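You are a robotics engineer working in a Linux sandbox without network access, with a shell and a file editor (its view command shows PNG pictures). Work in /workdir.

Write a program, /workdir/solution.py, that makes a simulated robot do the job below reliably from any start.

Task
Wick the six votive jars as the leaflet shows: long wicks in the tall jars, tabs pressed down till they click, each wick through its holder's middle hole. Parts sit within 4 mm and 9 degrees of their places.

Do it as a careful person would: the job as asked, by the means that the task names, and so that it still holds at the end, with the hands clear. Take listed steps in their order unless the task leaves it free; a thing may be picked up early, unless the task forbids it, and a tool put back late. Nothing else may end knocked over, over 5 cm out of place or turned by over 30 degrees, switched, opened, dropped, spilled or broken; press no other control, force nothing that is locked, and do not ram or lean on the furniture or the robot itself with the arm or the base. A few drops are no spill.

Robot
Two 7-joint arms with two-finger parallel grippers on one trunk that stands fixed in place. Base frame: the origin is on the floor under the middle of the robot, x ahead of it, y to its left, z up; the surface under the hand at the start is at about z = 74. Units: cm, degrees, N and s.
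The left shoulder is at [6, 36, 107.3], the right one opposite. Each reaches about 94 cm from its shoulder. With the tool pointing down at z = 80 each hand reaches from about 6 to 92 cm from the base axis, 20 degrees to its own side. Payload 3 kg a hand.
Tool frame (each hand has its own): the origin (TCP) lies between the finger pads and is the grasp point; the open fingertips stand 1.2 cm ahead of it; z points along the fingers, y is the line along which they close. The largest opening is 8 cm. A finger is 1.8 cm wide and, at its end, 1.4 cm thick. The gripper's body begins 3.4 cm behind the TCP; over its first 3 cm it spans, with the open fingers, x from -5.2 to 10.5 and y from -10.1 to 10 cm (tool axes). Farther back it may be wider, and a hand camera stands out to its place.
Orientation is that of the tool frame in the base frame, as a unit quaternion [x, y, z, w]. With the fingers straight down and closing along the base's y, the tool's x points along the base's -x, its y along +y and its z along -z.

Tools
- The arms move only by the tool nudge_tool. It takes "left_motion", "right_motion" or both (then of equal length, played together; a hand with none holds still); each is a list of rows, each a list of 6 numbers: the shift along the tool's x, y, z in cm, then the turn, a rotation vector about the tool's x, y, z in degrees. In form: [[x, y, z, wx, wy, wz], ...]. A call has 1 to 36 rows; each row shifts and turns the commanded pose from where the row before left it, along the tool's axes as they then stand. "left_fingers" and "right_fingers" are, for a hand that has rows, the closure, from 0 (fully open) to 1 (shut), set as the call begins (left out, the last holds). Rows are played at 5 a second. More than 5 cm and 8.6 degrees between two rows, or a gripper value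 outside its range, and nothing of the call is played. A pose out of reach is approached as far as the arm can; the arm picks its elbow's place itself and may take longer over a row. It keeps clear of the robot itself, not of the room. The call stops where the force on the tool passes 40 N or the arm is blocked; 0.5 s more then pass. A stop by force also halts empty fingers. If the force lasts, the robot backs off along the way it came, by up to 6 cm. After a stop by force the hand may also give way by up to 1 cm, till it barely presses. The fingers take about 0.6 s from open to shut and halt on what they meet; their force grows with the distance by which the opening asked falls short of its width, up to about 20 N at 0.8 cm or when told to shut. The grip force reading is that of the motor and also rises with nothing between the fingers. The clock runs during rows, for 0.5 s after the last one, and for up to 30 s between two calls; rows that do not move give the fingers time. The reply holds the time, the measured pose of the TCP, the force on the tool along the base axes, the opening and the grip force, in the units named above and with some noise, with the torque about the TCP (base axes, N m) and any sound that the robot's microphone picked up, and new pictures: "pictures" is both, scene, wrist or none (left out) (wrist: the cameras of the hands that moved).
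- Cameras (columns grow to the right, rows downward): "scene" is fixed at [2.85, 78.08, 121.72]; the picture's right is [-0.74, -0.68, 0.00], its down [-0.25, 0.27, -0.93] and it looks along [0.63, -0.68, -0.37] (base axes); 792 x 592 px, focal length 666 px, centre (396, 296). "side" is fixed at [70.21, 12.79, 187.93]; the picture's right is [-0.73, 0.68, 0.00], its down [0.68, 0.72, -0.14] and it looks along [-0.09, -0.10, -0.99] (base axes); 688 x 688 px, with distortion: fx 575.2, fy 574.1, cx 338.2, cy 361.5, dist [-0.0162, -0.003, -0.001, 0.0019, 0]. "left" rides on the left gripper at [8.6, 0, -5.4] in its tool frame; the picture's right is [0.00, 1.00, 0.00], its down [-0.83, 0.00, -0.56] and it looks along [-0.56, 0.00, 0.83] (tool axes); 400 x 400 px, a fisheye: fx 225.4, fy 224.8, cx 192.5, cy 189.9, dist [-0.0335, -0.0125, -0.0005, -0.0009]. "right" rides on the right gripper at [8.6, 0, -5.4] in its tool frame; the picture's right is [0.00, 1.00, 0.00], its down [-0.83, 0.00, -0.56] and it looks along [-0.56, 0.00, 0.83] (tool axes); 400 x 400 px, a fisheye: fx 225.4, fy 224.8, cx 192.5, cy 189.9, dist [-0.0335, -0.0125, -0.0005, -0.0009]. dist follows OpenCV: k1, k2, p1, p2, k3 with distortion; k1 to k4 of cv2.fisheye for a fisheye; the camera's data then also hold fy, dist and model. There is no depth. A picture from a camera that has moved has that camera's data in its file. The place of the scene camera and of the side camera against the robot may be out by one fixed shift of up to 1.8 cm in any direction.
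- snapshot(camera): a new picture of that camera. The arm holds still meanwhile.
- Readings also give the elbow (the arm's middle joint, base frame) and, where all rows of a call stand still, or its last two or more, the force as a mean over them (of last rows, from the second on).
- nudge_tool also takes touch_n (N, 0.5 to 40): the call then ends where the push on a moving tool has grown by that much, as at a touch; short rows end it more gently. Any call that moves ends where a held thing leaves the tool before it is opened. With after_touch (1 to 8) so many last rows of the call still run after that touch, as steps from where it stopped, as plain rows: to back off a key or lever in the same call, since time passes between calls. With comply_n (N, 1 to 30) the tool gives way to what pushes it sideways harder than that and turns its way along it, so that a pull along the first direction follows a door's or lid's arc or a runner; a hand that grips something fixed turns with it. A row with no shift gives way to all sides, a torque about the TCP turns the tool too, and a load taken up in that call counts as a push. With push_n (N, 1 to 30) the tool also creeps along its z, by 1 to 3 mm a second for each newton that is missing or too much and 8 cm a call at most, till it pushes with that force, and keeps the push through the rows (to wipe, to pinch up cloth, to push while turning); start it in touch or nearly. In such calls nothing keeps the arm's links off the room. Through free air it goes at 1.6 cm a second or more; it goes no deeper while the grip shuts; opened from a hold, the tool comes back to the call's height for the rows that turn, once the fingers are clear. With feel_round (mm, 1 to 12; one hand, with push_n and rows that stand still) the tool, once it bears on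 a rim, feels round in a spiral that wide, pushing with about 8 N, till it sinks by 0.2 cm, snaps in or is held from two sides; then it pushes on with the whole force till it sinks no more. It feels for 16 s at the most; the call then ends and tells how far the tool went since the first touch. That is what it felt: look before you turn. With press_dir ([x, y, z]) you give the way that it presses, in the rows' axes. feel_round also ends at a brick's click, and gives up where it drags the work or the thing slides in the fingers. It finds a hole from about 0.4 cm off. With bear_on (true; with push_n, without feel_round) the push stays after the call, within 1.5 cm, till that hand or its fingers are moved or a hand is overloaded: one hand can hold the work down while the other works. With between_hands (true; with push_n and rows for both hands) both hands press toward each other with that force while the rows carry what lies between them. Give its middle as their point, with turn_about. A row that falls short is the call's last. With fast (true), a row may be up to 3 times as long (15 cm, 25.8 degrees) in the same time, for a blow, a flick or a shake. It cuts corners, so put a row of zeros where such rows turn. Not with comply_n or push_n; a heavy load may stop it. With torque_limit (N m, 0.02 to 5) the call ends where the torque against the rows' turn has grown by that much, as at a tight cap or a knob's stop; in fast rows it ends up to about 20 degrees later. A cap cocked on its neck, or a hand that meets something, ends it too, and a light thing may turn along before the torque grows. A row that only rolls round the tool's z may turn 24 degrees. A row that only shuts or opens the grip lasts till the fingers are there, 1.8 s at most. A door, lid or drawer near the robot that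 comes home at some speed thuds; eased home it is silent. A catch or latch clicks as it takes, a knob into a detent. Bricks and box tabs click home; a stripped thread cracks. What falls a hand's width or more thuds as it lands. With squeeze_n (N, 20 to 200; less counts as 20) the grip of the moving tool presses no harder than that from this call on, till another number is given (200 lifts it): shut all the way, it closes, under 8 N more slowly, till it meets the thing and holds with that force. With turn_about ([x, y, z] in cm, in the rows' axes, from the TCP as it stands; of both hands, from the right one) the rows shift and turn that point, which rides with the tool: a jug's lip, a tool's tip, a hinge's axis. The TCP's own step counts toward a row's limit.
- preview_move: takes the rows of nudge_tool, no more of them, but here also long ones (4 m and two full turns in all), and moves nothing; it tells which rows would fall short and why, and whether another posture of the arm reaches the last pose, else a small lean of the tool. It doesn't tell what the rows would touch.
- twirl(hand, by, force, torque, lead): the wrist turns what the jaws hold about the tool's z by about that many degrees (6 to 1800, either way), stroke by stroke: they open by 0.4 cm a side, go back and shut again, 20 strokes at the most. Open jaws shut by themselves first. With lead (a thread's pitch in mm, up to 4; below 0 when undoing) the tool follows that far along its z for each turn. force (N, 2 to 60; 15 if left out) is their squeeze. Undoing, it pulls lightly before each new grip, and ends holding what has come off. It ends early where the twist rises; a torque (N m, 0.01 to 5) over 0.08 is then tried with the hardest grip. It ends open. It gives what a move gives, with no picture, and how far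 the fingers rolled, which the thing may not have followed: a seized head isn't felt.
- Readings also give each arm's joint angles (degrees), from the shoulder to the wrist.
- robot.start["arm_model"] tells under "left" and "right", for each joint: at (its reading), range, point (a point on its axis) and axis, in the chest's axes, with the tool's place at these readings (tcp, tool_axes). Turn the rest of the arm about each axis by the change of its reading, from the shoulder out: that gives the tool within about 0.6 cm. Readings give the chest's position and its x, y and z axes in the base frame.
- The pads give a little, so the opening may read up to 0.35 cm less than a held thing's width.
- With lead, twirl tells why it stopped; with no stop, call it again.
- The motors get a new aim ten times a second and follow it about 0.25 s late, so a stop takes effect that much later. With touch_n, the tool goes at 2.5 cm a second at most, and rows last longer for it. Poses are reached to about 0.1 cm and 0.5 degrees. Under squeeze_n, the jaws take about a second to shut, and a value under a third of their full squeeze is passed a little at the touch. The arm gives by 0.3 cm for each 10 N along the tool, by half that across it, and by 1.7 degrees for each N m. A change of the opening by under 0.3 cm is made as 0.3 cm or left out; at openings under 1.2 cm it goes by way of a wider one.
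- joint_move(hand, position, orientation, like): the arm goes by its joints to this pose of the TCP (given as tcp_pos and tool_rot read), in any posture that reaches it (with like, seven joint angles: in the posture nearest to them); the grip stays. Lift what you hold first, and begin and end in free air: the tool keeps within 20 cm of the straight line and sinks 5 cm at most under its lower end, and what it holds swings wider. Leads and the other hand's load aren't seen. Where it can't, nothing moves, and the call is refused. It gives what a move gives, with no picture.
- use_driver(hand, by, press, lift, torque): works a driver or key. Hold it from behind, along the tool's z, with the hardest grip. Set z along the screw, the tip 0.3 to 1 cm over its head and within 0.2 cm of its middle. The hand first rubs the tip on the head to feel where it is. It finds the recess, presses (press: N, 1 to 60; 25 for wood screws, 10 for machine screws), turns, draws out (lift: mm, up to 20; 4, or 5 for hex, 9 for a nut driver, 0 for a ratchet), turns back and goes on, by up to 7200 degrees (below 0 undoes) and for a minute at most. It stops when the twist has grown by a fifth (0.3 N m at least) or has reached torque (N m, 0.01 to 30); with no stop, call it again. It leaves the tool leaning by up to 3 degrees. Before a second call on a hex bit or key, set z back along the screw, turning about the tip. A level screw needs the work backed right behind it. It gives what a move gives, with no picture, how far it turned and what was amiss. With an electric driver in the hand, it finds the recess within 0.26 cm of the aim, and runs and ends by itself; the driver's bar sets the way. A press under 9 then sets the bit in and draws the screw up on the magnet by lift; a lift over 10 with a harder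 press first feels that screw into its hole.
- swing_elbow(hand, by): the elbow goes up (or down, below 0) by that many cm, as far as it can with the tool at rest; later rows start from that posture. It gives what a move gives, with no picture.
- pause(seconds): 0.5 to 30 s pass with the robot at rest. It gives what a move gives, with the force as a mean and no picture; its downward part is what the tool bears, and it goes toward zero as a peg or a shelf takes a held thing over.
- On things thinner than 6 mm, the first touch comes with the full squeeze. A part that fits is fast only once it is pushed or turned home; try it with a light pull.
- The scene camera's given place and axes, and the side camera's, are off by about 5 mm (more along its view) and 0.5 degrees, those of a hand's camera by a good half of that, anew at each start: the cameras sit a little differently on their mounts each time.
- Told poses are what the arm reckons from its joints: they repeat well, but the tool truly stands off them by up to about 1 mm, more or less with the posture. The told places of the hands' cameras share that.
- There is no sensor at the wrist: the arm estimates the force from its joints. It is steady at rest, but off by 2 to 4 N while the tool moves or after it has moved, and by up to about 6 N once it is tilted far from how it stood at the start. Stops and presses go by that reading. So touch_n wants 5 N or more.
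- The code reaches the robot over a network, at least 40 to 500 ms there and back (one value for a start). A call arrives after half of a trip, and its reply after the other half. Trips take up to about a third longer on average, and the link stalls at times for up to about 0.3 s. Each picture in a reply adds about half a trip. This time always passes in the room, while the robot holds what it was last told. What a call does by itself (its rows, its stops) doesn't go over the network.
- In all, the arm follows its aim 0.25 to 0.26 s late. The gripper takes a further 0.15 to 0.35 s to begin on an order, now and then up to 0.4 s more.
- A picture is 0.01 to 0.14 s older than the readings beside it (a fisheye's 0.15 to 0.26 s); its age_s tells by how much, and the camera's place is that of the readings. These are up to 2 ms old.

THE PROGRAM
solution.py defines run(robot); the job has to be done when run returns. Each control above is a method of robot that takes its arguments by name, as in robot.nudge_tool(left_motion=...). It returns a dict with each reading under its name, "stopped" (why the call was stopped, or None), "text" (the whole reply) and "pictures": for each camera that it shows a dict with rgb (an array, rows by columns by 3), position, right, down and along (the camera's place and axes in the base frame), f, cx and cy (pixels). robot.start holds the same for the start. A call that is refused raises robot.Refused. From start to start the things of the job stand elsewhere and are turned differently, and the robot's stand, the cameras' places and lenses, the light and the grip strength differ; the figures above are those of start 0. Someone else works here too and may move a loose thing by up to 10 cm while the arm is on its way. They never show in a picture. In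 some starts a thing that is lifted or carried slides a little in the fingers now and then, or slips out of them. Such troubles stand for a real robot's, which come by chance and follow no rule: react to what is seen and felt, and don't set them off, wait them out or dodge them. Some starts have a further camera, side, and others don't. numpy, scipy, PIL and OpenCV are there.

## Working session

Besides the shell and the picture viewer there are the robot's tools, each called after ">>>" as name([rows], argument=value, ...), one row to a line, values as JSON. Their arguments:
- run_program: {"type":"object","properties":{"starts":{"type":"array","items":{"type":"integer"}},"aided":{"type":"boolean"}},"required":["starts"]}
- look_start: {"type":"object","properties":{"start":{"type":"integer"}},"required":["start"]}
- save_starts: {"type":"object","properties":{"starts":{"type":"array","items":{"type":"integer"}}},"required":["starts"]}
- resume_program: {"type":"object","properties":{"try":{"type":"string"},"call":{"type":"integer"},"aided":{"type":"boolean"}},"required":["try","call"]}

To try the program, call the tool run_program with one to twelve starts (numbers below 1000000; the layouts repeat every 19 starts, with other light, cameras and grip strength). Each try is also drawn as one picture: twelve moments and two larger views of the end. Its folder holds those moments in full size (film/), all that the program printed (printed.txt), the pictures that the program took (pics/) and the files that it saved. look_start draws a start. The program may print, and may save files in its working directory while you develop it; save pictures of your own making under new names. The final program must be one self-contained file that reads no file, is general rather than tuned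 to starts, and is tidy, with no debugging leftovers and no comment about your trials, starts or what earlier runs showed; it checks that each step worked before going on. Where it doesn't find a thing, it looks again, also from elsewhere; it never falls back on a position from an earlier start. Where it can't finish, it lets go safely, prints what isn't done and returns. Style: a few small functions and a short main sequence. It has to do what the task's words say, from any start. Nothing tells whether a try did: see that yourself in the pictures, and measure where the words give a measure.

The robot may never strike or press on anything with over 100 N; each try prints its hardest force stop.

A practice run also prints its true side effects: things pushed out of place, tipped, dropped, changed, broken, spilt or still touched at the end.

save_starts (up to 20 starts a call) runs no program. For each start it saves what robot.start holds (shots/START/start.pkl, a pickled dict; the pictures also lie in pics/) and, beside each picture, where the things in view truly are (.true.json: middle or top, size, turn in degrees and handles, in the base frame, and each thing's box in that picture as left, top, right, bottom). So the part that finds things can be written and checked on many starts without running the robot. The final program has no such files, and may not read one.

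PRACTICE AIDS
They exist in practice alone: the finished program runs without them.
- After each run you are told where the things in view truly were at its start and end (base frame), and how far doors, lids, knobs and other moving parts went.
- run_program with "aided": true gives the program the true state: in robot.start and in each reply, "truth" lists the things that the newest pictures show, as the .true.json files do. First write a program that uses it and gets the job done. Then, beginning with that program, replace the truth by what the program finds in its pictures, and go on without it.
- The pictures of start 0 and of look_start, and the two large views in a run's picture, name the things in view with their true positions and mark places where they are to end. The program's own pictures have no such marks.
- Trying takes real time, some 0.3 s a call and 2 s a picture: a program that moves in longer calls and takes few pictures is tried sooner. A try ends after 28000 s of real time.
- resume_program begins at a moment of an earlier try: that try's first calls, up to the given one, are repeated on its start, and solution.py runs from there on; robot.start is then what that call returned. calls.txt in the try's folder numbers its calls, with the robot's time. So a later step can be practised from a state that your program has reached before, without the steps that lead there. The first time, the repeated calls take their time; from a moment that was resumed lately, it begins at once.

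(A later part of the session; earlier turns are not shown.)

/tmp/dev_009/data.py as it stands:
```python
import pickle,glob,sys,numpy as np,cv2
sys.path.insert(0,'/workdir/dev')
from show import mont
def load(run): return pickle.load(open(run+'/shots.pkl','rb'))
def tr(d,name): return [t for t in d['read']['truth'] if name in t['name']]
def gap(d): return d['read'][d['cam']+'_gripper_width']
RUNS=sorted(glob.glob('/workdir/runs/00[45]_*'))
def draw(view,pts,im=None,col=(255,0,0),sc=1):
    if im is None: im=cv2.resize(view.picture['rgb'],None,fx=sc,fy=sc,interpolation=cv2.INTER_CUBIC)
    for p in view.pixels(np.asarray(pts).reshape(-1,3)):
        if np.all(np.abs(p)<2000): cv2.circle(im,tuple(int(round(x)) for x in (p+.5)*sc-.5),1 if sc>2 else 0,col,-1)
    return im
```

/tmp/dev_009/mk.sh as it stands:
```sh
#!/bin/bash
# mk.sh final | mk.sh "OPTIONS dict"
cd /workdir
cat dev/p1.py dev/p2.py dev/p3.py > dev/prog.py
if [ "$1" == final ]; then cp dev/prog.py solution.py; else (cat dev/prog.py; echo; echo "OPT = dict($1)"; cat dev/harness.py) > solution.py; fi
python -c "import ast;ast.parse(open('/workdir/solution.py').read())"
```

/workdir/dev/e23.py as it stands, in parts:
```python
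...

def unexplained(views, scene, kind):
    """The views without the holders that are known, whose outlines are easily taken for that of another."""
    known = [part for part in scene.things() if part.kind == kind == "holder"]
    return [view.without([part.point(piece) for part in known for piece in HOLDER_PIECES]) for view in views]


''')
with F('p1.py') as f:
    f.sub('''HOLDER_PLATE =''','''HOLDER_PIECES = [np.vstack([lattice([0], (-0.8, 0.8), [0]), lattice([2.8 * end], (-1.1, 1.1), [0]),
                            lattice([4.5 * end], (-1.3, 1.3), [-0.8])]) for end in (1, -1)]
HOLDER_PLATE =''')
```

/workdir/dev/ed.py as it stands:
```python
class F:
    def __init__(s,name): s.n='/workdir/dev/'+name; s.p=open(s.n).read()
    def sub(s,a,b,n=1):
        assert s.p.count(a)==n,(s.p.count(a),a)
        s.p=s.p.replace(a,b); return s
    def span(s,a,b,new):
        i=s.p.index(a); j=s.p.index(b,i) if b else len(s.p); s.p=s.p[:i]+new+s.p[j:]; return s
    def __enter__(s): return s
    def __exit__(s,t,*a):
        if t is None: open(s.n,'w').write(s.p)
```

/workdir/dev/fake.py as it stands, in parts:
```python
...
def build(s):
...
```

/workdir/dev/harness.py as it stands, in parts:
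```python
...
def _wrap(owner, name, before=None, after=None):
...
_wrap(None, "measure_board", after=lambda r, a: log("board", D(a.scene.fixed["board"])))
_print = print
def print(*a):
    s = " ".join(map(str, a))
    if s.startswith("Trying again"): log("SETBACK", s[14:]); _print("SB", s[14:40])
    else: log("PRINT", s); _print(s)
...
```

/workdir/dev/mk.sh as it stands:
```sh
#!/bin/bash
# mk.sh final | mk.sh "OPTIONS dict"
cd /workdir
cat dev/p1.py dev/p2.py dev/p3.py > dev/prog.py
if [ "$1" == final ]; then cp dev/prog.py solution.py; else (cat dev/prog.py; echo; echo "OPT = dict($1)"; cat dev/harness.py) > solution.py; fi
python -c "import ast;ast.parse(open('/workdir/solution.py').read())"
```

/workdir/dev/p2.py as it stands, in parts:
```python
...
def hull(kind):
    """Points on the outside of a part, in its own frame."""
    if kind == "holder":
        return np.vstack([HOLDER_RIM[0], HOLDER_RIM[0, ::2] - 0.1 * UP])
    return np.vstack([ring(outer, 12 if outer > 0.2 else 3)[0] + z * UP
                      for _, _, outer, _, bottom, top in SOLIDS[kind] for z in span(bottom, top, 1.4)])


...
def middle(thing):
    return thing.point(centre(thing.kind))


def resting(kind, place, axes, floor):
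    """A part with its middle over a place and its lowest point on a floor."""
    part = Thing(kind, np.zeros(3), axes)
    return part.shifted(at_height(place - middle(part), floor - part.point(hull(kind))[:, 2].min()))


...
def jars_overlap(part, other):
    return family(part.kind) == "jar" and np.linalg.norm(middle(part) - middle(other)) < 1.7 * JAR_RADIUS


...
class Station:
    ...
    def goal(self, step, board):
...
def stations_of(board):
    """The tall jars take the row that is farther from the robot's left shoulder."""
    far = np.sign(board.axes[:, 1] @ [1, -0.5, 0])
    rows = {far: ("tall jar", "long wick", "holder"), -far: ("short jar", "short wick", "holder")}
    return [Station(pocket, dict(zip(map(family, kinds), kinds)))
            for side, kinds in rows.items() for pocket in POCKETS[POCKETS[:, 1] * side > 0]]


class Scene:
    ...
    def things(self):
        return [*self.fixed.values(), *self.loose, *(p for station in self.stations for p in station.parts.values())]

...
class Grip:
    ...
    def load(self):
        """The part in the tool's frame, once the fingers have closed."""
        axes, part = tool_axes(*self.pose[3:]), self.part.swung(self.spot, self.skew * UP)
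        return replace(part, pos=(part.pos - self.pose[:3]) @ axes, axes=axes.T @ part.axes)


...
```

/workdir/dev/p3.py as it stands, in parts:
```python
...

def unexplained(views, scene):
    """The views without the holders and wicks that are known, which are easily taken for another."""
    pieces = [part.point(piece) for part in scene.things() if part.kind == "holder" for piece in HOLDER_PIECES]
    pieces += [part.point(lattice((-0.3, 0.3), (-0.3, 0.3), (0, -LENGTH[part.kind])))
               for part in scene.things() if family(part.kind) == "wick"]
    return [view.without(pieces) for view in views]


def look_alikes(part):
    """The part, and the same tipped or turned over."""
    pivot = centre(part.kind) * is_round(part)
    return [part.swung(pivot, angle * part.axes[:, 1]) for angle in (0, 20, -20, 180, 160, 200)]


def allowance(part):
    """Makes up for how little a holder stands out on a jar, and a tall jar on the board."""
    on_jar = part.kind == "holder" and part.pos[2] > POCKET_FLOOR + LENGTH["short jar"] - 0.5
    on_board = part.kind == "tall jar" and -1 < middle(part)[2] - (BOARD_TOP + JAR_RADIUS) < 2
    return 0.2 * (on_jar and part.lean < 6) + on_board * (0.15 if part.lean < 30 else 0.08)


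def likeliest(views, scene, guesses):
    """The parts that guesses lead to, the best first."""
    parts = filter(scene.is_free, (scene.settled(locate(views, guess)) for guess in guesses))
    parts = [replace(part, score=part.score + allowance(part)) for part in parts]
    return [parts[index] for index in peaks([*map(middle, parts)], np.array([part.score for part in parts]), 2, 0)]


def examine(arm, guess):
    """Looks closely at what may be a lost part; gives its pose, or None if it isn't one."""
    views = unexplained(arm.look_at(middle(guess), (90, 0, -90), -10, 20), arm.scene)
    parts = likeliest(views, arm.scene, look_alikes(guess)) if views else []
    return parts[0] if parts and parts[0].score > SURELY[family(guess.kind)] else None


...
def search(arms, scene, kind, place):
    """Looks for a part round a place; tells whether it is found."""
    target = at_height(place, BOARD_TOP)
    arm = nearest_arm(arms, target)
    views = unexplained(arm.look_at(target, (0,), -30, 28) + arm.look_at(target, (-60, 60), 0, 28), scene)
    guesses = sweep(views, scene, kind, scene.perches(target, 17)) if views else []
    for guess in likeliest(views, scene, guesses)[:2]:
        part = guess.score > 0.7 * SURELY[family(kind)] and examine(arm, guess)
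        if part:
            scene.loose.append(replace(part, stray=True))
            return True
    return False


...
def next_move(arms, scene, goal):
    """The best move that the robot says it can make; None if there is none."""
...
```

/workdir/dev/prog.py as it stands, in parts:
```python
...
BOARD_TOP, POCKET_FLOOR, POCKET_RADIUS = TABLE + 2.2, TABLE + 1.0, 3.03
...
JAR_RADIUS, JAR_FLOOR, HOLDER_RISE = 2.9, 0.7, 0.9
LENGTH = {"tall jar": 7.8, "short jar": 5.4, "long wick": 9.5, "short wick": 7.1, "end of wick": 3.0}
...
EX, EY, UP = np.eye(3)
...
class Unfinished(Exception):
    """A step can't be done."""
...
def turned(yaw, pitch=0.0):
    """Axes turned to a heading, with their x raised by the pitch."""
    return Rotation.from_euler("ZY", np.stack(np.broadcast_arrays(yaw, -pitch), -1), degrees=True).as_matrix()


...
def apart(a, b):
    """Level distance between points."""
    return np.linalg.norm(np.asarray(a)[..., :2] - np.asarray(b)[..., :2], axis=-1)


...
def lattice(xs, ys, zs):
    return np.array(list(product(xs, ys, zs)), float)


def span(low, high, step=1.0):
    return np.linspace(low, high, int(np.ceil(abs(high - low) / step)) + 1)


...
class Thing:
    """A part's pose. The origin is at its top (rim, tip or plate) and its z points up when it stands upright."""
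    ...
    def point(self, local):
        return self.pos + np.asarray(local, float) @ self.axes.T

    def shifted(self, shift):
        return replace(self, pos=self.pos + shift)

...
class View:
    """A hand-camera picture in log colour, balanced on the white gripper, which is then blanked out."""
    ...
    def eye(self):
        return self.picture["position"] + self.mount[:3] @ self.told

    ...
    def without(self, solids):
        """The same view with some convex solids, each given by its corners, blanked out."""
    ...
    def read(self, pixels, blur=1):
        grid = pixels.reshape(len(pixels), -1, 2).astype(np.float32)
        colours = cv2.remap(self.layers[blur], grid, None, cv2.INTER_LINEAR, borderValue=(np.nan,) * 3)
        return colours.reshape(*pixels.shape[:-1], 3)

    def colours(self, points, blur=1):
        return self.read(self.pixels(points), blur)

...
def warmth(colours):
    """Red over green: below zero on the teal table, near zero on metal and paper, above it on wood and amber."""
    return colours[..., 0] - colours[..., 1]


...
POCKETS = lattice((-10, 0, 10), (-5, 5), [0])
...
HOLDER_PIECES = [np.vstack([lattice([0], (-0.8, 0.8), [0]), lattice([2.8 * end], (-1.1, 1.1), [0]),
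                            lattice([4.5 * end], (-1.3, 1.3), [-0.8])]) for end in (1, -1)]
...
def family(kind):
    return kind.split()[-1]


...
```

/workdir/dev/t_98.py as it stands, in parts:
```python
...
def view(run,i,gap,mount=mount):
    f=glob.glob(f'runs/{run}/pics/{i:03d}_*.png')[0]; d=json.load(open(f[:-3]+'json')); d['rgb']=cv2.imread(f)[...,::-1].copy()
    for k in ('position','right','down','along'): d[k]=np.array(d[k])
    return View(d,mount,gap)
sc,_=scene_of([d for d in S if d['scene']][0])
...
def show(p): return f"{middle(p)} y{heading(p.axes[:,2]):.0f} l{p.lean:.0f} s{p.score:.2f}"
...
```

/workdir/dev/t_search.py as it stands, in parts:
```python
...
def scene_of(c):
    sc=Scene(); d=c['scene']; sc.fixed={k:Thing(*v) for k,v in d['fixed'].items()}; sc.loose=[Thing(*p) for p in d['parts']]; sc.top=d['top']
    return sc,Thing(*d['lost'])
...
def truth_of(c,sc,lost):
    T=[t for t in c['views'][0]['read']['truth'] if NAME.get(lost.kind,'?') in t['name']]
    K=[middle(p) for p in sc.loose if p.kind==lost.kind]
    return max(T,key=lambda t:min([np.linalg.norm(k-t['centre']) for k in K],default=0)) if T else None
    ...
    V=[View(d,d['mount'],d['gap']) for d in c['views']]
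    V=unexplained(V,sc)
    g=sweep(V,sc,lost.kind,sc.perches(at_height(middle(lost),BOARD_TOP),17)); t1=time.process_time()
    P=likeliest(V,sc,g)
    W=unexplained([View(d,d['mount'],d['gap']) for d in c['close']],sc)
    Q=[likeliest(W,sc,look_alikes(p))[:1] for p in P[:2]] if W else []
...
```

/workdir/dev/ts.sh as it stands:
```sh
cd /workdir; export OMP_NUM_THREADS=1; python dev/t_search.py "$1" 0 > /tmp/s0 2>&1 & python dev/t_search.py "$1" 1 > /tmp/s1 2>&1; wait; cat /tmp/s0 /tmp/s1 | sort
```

```bash
cd /workdir/dev && python - <<'EOF'
from ed import F
with F('p3.py') as f:
    f.span('def unexplained(views, scene):','def look_alikes','''def unexplained(views, scene, kind):
    """The views without the known parts that are easily taken for one of this kind."""
    pieces = [part.point(piece) for part in scene.things() if part.kind == "holder" for piece in HOLDER_PIECES]
    pieces += [part.point(lattice((-0.3, 0.3), (-0.3, 0.3), (0, -LENGTH[part.kind])))
               for part in scene.things() if family(part.kind) == "wick"]
    pieces += [part.point(hull(kind)) for part in scene.things() if part.kind == kind and family(kind) == "jar"]
    return [view.without(pieces) for view in views]


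''')
    f.sub('''(90, 0, -90), -10, 20), arm.scene)''','''(90, 0, -90), -10, 20), arm.scene, guess.kind)''')
    f.sub('''(-60, 60), 0, 28), scene)''','''(-60, 60), 0, 28), scene, kind)''')
EOF
cd .. && cat dev/p1.py dev/p2.py dev/p3.py > dev/prog.py && sed -i "s/unexplained(V,sc)/unexplained(V,sc,lost.kind)/; s/for d in c\['close'\]\],sc)/for d in c['close']],sc,lost.kind)/" dev/t_search.py && sed -i "s/\],sc)$/],sc,'tall jar')/" dev/t_98.py && python dev/t_98.py && timeout 550 bash dev/ts.sh "tall jar"
```

```text
11.039432764053345
[68.52 28.47 78.71] y-169 l69 s0.42
[68.92 24.48 80.02] y-95 l85 s0.40
[71.24 31.87 79.71] y58 l92 s0.36
[70.33 29.38 79.1 ] y-142 l90 s0.36
true [68.6 28.6 78.7] y180 l76 s0.00 -> [68.93 28.5  78.42] y-170 l75 s0.35 True True False
true [68.6 28.6 78.7] y180 l76 s0.00 -> [68.59 28.52 78.65] y-171 l75 s0.35 True False True
true [68.6 28.6 78.7] y-165 l76 s0.00 -> [68.92 28.5  78.42] y-169 l75 s0.35 True True False
true [68.6 28.6 78.7] y-165 l76 s0.00 -> [68.61 28.51 78.69] y-168 l72 s0.35 True False True
true [68.6 28.6 78.7] y-150 l76 s0.00 -> [68.52 28.46 78.72] y-170 l70 s0.34 True False True
true [68.6 28.6 78.7] y-150 l76 s0.00 -> [68.61 28.54 78.65] y-168 l73 s0.36 True False True
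19#72    (76.9, 90) 11+18s s0.44 l90 e0.3/-0.0 | s0.30 l90 e5.5/2.2 ==> s0.47 l90 e0.2/-0.0 | s0.32 l87 e4.4/1.5
25#105   (77.9, 0) 10+17s s0.62 l0 e0.3/0.0 | s0.31 l81 e15.9/1.0 ==> s0.70 l0 e0.1/0.0 | s0.28 l132 e15.8/0.5
26#58    (77.9, 0) 9+24s s0.64 l0 e0.2/0.0 | s0.32 l111 e15.9/1.3 ==> s0.73 l0 e0.2/0.0 | s0.33 l48 e16.6/1.9
27#93    (77.9, 0) 13+23s s0.60 l18 e1.2/0.6 | s0.32 l14 e13.8/0.3 ==> s0.69 l0 e0.2/0.0 | s0.34 l157 e14.6/0.9
28#91    (78.7, 25) 14+23s s0.72 l24 e0.1/-0.1 | s0.37 l21 e2.6/-0.1 ==> s0.79 l24 e0.1/0.1 | s0.76 l23 e0.1/-0.0
29#91    (77.9, 0) 13+23s s0.59 l0 e0.1/0.0 | s0.30 l25 e6.4/0.8 ==> s0.71 l0 e0.1/0.0 | s0.30 l24 e6.1/0.6
30#88    (77.9, 0) 14+21s s0.65 l0 e0.1/0.0 | s0.26 l23 e6.3/0.8 ==> s0.72 l0 e0.0/0.0 | s0.25 l11 e6.1/0.5
32#56    (80.1, 0) 13+21s s0.56 l0 e0.2/0.0 | s0.32 l20 e9.1/1.0 ==> s0.67 l0 e0.0/0.0 | s0.39 l177 e8.2/-0.3
38#55    (77.9, 0) 17+22s s0.60 l0 e0.2/0.0 | s0.33 l101 e12.6/1.3 ==> s0.71 l0 e0.2/0.0 | s0.39 l51 e13.5/1.2
40#55    (78.7, 27) 14+24s s0.71 l24 e0.3/-0.2 | s0.44 l35 e3.5/0.0 ==> s0.80 l27 e0.2/0.1 | s0.44 l23 e3.0/0.2
46#73    (77.9, 0) 15+19s s0.61 l0 e0.1/0.0 | s0.35 l55 e13.2/1.1 ==> s0.68 l0 e0.1/0.0 | s0.38 l146 e13.0/0.5
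52#63    (77.9, 0) 14+26s s0.62 l0 e0.0/0.0 | s0.33 l94 e17.4/0.5 ==> s0.70 l0 e0.0/0.0 | s0.33 l99 e17.2/0.2
72#73    (77.9, 0) 12+24s s0.62 l0 e0.2/0.0 | s0.30 l42 e3.4/-0.7 ==> s0.72 l0 e0.1/0.0 | s0.56 l0 e0.6/0.0
86#92    (78.9, 0) 13+20s s0.62 l0 e0.2/0.0 | s0.35 l82 e17.1/-0.3 ==> s0.43 l0 e0.4/0.0 | s0.25 l103 e16.9/-0.7
88#76    (78.9, 0) 13+16s s0.56 l0 e0.1/0.0 | s0.42 l120 e16.6/0.6 ==> s0.64 l0 e0.1/0.0 | s0.45 l133 e17.2/-0.1
90#89    (76.9, 90) 13+21s s0.42 l90 e0.1/-0.0 | s0.23 l8 e3.5/1.6 ==> s0.45 l90 e0.1/-0.0 | s0.21 l8 e3.6/1.7
93#109   (78.9, 0) 15+16s s0.54 l0 e0.1/0.0 | s0.39 l87 e3.5/-0.2 ==> 
94#106   (76.9, 90) 11+16s s0.37 l90 e0.2/-0.0 | s0.32 l90 e2.3/-0.0 ==> s0.46 l90 e0.2/-0.0 | s0.32 l143 e2.4/0.3
94#58    (79.6, 21) 15+16s s0.45 l19 e0.4/-0.3 | s0.39 l106 e3.4/0.4 ==> s0.49 l22 e0.1/0.0
96#80    (78.9, 0) 10+16s s0.63 l0 e0.2/0.0 | s0.34 l116 e4.0/0.2 ==> s0.69 l0 e0.2/0.0 | s0.39 l50 e2.8/0.7
```

```bash
cd /workdir && cp dev/bak/p3.py /tmp/p3_old.py && cat > dev/t_red.py <<'EOF'
import sys; sys.path.insert(0,'/workdir/dev')
from t_98 import *
import t_search
def red(V,p):
    body=p.point(lattice([0],[0],-np.linspace(1.5,6.5,6)))[None]
    return np.nanmedian([warmth(v.colours(body,2)) for v in V])
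W=[view('021_start98',i,6.99) for i in (133,135,137)]
T=resting('tall jar',np.array([68.6,28.5,0]),turned(10,74),0); T=T.shifted([0,0,78.7-middle(T)[2]])
print('98',red(W,T),'wood',red(W,T.shifted([-9,-8,0])),'upright',red(W,sc.loose[-2]))
for c in [c for c in pickle.load(open('/tmp/cases.pkl','rb')) if 'tall' in c['scene']['lost'][0]]:
    s,lost=t_search.scene_of(c); t=t_search.truth_of(c,s,lost); V=[View(d,d['mount'],d['gap']) for d in c['close'] or c['views']]
    p=Thing('tall jar',np.array(t['centre'])+3.9*UP,np.eye(3)); b=s.fixed['board']
    wood=np.nanmedian([warmth(v.colours(b.point(lattice((-13,-5,5,13),(-8,0,8),[0]))[None],2)) for v in V])
    pocket=np.nanmedian([warmth(v.colours(b.point(POCKETS)[None],2)) for v in V])
    print(c['name'][9:],t['centre'][2],t['tilt'],f'jar {red(V,p):.2f} wood {wood:.2f} pocket {pocket:.2f}')
EOF
python dev/t_red.py
```

```text
98 0.30831984 wood 0.17851686 upright 0.22252189
19#72 76.9 90 jar 0.29 wood 0.17 pocket 0.17
25#105 77.9 0 jar 0.07 wood 0.17 pocket 0.17
26#58 77.9 0 jar 0.07 wood 0.18 pocket 0.21
27#93 77.9 0 jar 0.06 wood 0.16 pocket 0.17
28#91 78.7 25 jar 0.20 wood 0.18 pocket 0.19
30#88 77.9 0 jar 0.04 wood nan pocket nan
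29#91 77.9 0 jar 0.06 wood nan pocket nan
32#56 80.1 0 jar 0.27 wood 0.19 pocket 0.20
38#55 77.9 0 jar 0.06 wood 0.18 pocket 0.18
40#55 78.7 27 jar 0.29 wood 0.18 pocket 0.17
52#63 77.9 0 jar 0.07 wood 0.18 pocket 0.20
46#73 77.9 0 jar 0.05 wood 0.18 pocket 0.20
72#73 77.9 0 jar 0.04 wood nan pocket nan
86#92 78.9 0 jar 0.36 wood 0.18 pocket 0.33
90#89 76.9 90 jar 0.28 wood nan pocket nan
93#109 78.9 0 jar 0.32 wood 0.17 pocket 0.20
88#76 78.9 0 jar 0.22 wood 0.20 pocket 0.21
94#58 79.6 21 jar 0.33 wood 0.18 pocket 0.19
94#106 76.9 90 jar 0.27 wood nan pocket nan
96#80 78.9 0 jar 0.23 wood 0.18 pocket 0.19/workdir/dev/t_red.py:13: RuntimeWarning: All-NaN slice encountered
  wood=np.nanmedian([warmth(v.colours(b.point(lattice((-13,-5,5,13),(-8,0,8),[0]))[None],2)) for v in V])
/workdir/dev/t_red.py:14: RuntimeWarning: All-NaN slice encountered
  pocket=np.nanmedian([warmth(v.colours(b.point(POCKETS)[None],2)) for v in V])
```

```bash
cd /workdir/dev && cp bak/p3.py p3.py && python - <<'EOF'
from ed import F
with F('p3.py') as f:
    f.span('def allowance(part):','def likeliest','''def is_amber(views, jar):
    """Whether a jar's body mostly shows redder than wood."""
    body = jar.point(lattice([0], [0], span(-1.5, 1.5 - LENGTH[jar.kind])))[None]
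    return np.mean([warmth(view.colours(body, 2)) > 0.24 for view in views]) > 0.5


def allowance(views, part):
    """Makes up for how little a holder stands out on a jar, and a tall jar on the board or on its side."""
    if part.kind == "holder":
        return 0.2 * (part.lean < 6 and part.pos[2] > POCKET_FLOOR + LENGTH["short jar"] - 0.5)
    if part.kind == "tall jar" and part.lean < 30:
        return 0.15 * (part.pos[2] > POCKET_FLOOR + LENGTH["tall jar"] - 0.5)
    return 0.1 * (part.kind == "tall jar" and is_amber(views, part))


''')
    f.sub('allowance(part)) for part','allowance(views, part)) for part')
EOF
cd .. && cat dev/p1.py dev/p2.py dev/p3.py > dev/prog.py && sed -i "s/,lost.kind)$/)/; s/unexplained(V,sc,lost.kind)/unexplained(V,sc)/" dev/t_search.py && sed -i "s/\],sc,'tall jar')$/],sc)/" dev/t_98.py && grep -n unexplained dev/t_search.py && cat >> dev/t_98.py <<'EOF'
    for p in P[:3]:
        print('examine',*map(show,likeliest(W,sc,look_alikes(p))[:2]))
EOF
python dev/t_98.py && timeout 550 bash dev/ts.sh "tall jar"
```

```text
20:    V=unexplained(V,sc)
23:    W=unexplained([View(d,d['mount'],d['gap']) for d in c['close']],sc)
11.53715181350708
[68.91 28.49 78.47] y-169 l75 s0.45
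[66.49 20.4  85.45] y-108 l99 s0.39
[65.32 17.97 86.73] y-46 l12 s0.31
[70.59 17.97 86.75] y1 l28 s0.29
true [68.6 28.6 78.7] y180 l76 s0.00 -> [68.95 28.52 78.47] y-170 l74 s0.35 True True False
true [68.6 28.6 78.7] y180 l76 s0.00 -> [68.63 28.48 78.65] y-169 l72 s0.36 True False True
true [68.6 28.6 78.7] y-165 l76 s0.00 -> [68.51 28.44 78.73] y-170 l70 s0.34 True False True
true [68.6 28.6 78.7] y-165 l76 s0.00 -> [68.6  28.46 78.65] y-168 l73 s0.36 True False True
true [68.6 28.6 78.7] y-150 l76 s0.00 -> [68.53 28.46 78.68] y-170 l71 s0.34 True False True
true [68.6 28.6 78.7] y-150 l76 s0.00 -> [68.6  28.52 78.67] y-168 l72 s0.36 True False True
examine [68.58 28.55 78.53] y10 l106 s0.46
examine [66.58 20.29 85.5 ] y73 l39 s0.38
examine [68.27 18.72 86.53] y73 l176 s0.52 [65.31 17.66 87.4 ] y-14 l39 s0.17
19#72    (76.9, 90) 12+17s s0.54 l90 e0.3/-0.0 | s0.29 l25 e3.0/2.0 ==> s0.57 l90 e0.2/-0.0 | s0.37 l151 e1.7/1.2
25#105   (77.9, 0) 10+15s s0.62 l0 e0.3/0.0 | s0.23 l25 e12.6/0.9 ==> s0.70 l0 e0.1/0.0 | s0.23 l146 e13.0/1.2
26#58    (77.9, 0) 8+15s s0.64 l0 e0.2/0.0 | s0.28 l90 e2.3/-1.8 ==> s0.73 l0 e0.2/0.0 | s0.24 l112 e1.6/-1.1
27#93    (77.9, 0) 10+14s s0.60 l0 e0.1/0.0 | s0.29 l25 e6.5/1.0 ==> s0.68 l0 e0.2/0.0 | s0.29 l13 e6.0/0.7
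28#91    (78.7, 25) 10+16s s0.57 l24 e0.1/-0.1 | s0.29 l37 e3.6/0.2 ==> s0.79 l24 e0.1/0.1 | s0.28 l39 e2.9/0.6
29#91    (77.9, 0) 9+14s s0.59 l0 e0.1/0.0 | s0.29 l8 e4.5/0.7 ==> s0.71 l0 e0.1/0.0 | s0.30 l7 e5.0/0.6
30#88    (77.9, 0) 9+14s s0.65 l0 e0.1/0.0 | s0.26 l24 e6.6/1.0 ==> s0.72 l0 e0.0/0.0 | s0.25 l24 e6.6/1.0
32#56    (80.1, 0) 9+14s s0.56 l0 e0.2/0.0 | s0.32 l20 e9.1/1.0 ==> s0.67 l0 e0.0/0.0 | s0.31 l177 e8.2/-0.3
38#55    (77.9, 0) 11+14s s0.60 l0 e0.2/0.0 | s0.32 l19 e14.3/2.1 ==> s0.71 l0 e0.2/0.0 | s0.22 l24 e14.4/1.8
40#55    (78.7, 27) 11+14s s0.56 l24 e0.3/-0.2 | s0.36 l42 e4.0/0.1 ==> s0.65 l27 e0.2/0.1 | s0.27 l144 e3.2/-0.3
46#73    (77.9, 0) 10+13s s0.61 l0 e0.1/0.0 | s0.28 l13 e11.1/2.5 ==> s0.68 l0 e0.1/0.0 | s0.35 l150 e12.4/2.2
52#63    (77.9, 0) 9+15s s0.62 l0 e0.1/0.0 | s0.33 l29 e12.4/6.5 ==> s0.70 l0 e0.0/0.0 | s0.31 l28 e12.9/6.6
72#73    (77.9, 0) 11+15s s0.62 l0 e0.2/0.0 | s0.27 l49 e3.9/-0.6 ==> s0.72 l0 e0.1/0.0 | s0.33 l35 e2.7/-0.6
86#92    (78.9, 0) 10+19s s0.62 l0 e0.2/0.0 | s0.31 l16 e2.5/1.5 ==> s0.43 l0 e0.4/0.0 | s0.34 l31 e2.1/1.2
88#76    (78.9, 0) 11+15s s0.56 l0 e0.1/0.0 | s0.32 l58 e17.3/0.0 ==> s0.64 l0 e0.1/0.0 | s0.38 l50 e16.4/0.1
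90#89    (76.9, 90) 12+16s s0.51 l90 e0.0/-0.0 | s0.25 l20 e16.5/6.7 ==> s0.55 l90 e0.1/-0.0 | s0.31 l158 e17.4/6.9
93#109   (78.9, 0) 11+11s s0.52 l0 e0.1/0.0 | s0.36 l42 e3.2/2.5 ==> 
94#106   (76.9, 90) 10+17s s0.47 l90 e0.2/-0.0 | s0.32 l90 e2.3/-0.0 ==> s0.56 l90 e0.2/-0.0 | s0.42 l143 e2.4/0.3
94#58    (79.6, 21) 12+14s s0.45 l19 e0.4/-0.3 | s0.41 l106 e3.4/0.4 ==> s0.49 l22 e0.1/0.0
96#80    (78.9, 0) 10+16s s0.63 l0 e0.2/0.0 | s0.28 l91 e16.4/-1.6 ==> s0.69 l0 e0.2/0.0 | s0.27 l115 e16.9/-1.2
```

```bash
cd /workdir/dev && python - <<'EOF'
from ed import F
with F('p3.py') as f:
    f.sub('''return 0.1 * (part.kind == "tall jar" and is_amber(views, part))''','''return 0.1 * (part.kind == "tall jar" and part.lean < 97 and is_amber(views, part))''')
with F('p2.py') as f:
    f.sub('''np.linalg.norm(middle(part) - middle(other)) < 1.7 * JAR_RADIUS''','''apart(middle(part), middle(other)) < 1.7 * JAR_RADIUS''')
EOF
cd .. && cat dev/p1.py dev/p2.py dev/p3.py > dev/prog.py && cat >> dev/t_98.py <<'EOF'
    import fake
    rb,arms,s2=fake.build(98%19); s2.fixed=sc.fixed; s2.top=sc.top
    q=replace(likeliest(W,sc,look_alikes(P[0]))[0],stray=True)
    s2.loose=[p for p in sc.loose if p.kind!='short jar']+[Thing('short jar',np.array([*p,79.4]),np.eye(3)) for p in([74.3,36.4],[57.9,45.1],[54.8,69.9])]+[q]
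    s2.loose=[p for p in s2.loose if p.kind!='tall jar' or p is q]; s2.stations=stations_of(sc.fixed['board'])
    for st in s2.stations[:3]:
        g=st.goal('jar',sc.fixed['board'])
        if g.pos[1]<25: st.parts['jar']=g
        else: goal=g
    m=next_move(arms,s2,goal); print(m and (m[0].pose,m[0].spot,m[0].gap,m[0].cost,m[1],show(m[2])))
EOF
python dev/t_98.py; export OMP_NUM_THREADS=1; (python dev/fake.py 0 1 2 3 4 5 6 7 8 9 > /tmp/f0 2>&1 & python dev/fake.py 10 11 12 13 14 15 16 17 18 > /tmp/f1 2>&1; wait); cat /tmp/f0 /tmp/f1 | cut -c1-250
```

```text
11.01195240020752
[68.91 28.49 78.47] y-169 l75 s0.45
[71.96 32.5  79.1 ] y58 l90 s0.29
[58.79 24.07 80.95] y7 l23 s0.28
[58.36 39.96 78.59] y35 l8 s0.27
true [68.6 28.6 78.7] y180 l76 s0.00 -> [68.94 28.53 78.48] y-170 l74 s0.35 True True False
true [68.6 28.6 78.7] y180 l76 s0.00 -> [68.62 28.47 78.66] y-168 l72 s0.36 True False True
true [68.6 28.6 78.7] y-165 l76 s0.00 -> [68.91 28.5  78.45] y-169 l75 s0.35 True True False
true [68.6 28.6 78.7] y-165 l76 s0.00 -> [68.6  28.45 78.66] y-168 l73 s0.36 True False True
true [68.6 28.6 78.7] y-150 l76 s0.00 -> [68.91 28.51 78.51] y-168 l75 s0.35 True False True
true [68.6 28.6 78.7] y-150 l76 s0.00 -> [68.6  28.49 78.66] y-169 l73 s0.36 True False True
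examine [68.6  28.45 78.67] y-168 l72 s0.46
examine [72.83 33.02 78.66] y61 l95 s0.32
examine [59.06 21.15 79.46] y-138 l166 s0.37 [59.3  23.55 80.44] y-145 l142 s0.26
(array([  65.6,   27.8,   79.7, -167.7,  -70. ]), (0, 0, -0.8), np.float64(8.0), np.float64(10.100107008875703), array([70. , 48. , 81.2, 15. ,  1.9]), '[70.  48.  77.9] y0 l0 s0.00')
0 left 0 18s R15>30 R15>30 R15>30 R15>45 R15>45 R0/10>45 R22>98 R22>98 R22>98 R22/20 DOWN[ 68. -10.]l0t20 L-135/-20>-82 R22>98 R22>98 
1 left 0 27s L15/-10>-45 L-30>-30 L-30>-30 L-30>-15 R30>60 R15>60 R15/20>45 R24>96 R24>96 R24>96 L24>-84 R24>96 R24>96 
2 left 0 21s L-30>-0 L-30>-15 L-45>-30 L-45>0 L-45>-15 L-45>-30 L8>7 L8>7 L8>7 L8>7 L8>7 R8>7 
3 left 0 18s L15/30>-0 L-30/20>-15 R30/20>45 R15/10>30 R15/30>45 R15/10>45 R15/10>45 L11>-9 L11>-9 L11>-9 L11>-9 R11>-9 R11/20>-9 
4 left 0 20s L-0/10>-15 R15/30>45 R15>30 R15>30 R15/10>45 R15>45 R0>30 L18>-19 R18>-19 R18>-19 R18/20>-19 R18>-19 R18>-19 
5 left 0 26s L-30>-30 L-45>-30 L-45>-30 R15>60 R15>45 R15/10>45 R4>77 R4>77 R4>77 R4>77 R4>77 R4 DOWN[42. -2.]l0t0 L45>77 
6 left 0 33s L-45>-15 L-45>-30 L-45>-30 L-45>-15 L-45>-30 L-60>-45 L-1>-8 L-1>-8 L-1>-8 L-1>-8 L-1>-8 L-1>-8 
7 left 0 28s L-15/10>-30 R30>45 R15>30 R15>30 R15>45 R15>45 R15/10>30 R26>78 R26>78 R26>78 R26>78 L26>78 R26>78 
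8 left 0 28s L-30>0 L-30>-15 L-45>-30 L-45>-15 R15>45 R15>45 L-13>-2 L-13>-2 L-13>-2 L-13>-2 L-13>-2 L-13>-2 
9 left 0 31s L-30>-30 L-30>-15 L-30>-15 R30>60 L-30/20>0 R15/20>60 L27>-73 R27>107 R27>107 L27>-73 L27>-73 R27>107 
10 left 0 25s L30/10>-15 R15>45 R30/10>45 R30/10>30 R15>45 R15/10>45 R15 DOWN[ 68. -24.]l0t0 L-45/38>-45 L-20>-93 L-20>-93 L-20>-93 L-20>-93 R-20>87 L-20/10>-93 
11 left 0 21s L-30>-15 L-30/10>-15 R15>30 R15/20>45 R15>45 R15>45 L-3>-4 L-3>-4 L-3>-4 L-3>-4 L-3>-4 L-3/20>-4 
12 left 0 25s L-15>-15 L-30>-15 L-30>-15 L-30/10>-15 L-30/20>0 L-30/20>-0 L-17>-85 L-17>-85 L-17>-85 L-17>-85 L-17>-85 L-17>-85 
13 left 0 29s L15/10>-15 L30/10>-45 R15>45 R30/20>45 L-30/38>-30 R15/10>45 R15 DOWN[72.  4.]l0t0 L-30>-15 R15 DOWN[72.  4.]l0t0 L-30>-15 L12>-84 L12>-84 R12>96 L12>-84 L12/10>-84 L12/30>-84 
14 left 0 28s L-30/10>-30 R30>45 L-30/10>-30 R30>60 R15>45 L-30/20>-15 L-17>-91 L-17>-91 L-17>-91 L-17>-91 L-17>-91 L73[0.18] DOWN[66.  0.]l0t-0 R45>89 
15 left 0 29s L30/10>0 L-30>-15 L-30/10>-15 R15/10>30 R15/30>45 R15/10>45 R15>30 L0>-1 L0>-1 L-0/10>-1 L0/30>-1 R0/10>-1 R0>-1 
16 left 0 33s L-30>-30 L-30>-30 L-45>-30 R15>60 R15>45 R15/10>45 R-9>93 R-9>93 R-9>93 L-9>-87 R-9>93 R-9>93 
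17 left 0 29s L-30>-15 L-30>-15 L-45>-30 L-45/10>-15 R15>45 R15>45 L-0>-1 L0>-1 L-0>-1 L0>-1 L-0>-1 L0/10>-1 
18 left 0 27s L15/10>-15 L15/38>-30 L-15>-15 L-15>-15 L-30>-15 L-30>-15 L-30/10>-15 L-30/10>-15 L3>-87 R3>93 L3>-87 L3>-87 L3>-87 L3/10>-87 
```

```bash
cd /workdir && python - <<'EOF'
p=open('dev/harness.py').read()
if '"only"' not in p:
    p=p.replace('_print = print\n','''def _only(arms, sc, step):
    if OPT.get("only") and step != OPT["only"]: raise Unfinished("only " + str([len(s.parts) for s in sc.stations]))
_wrap(None, "fit_all", before=_only)
_print = print
''')
    open('dev/harness.py','w').write(p)
EOF
dev/mk.sh "drops=dict(jar=.4),most=2,rows=(5,20),only='jar',calls=480,wall=1200"
```

```text
(no output)
```

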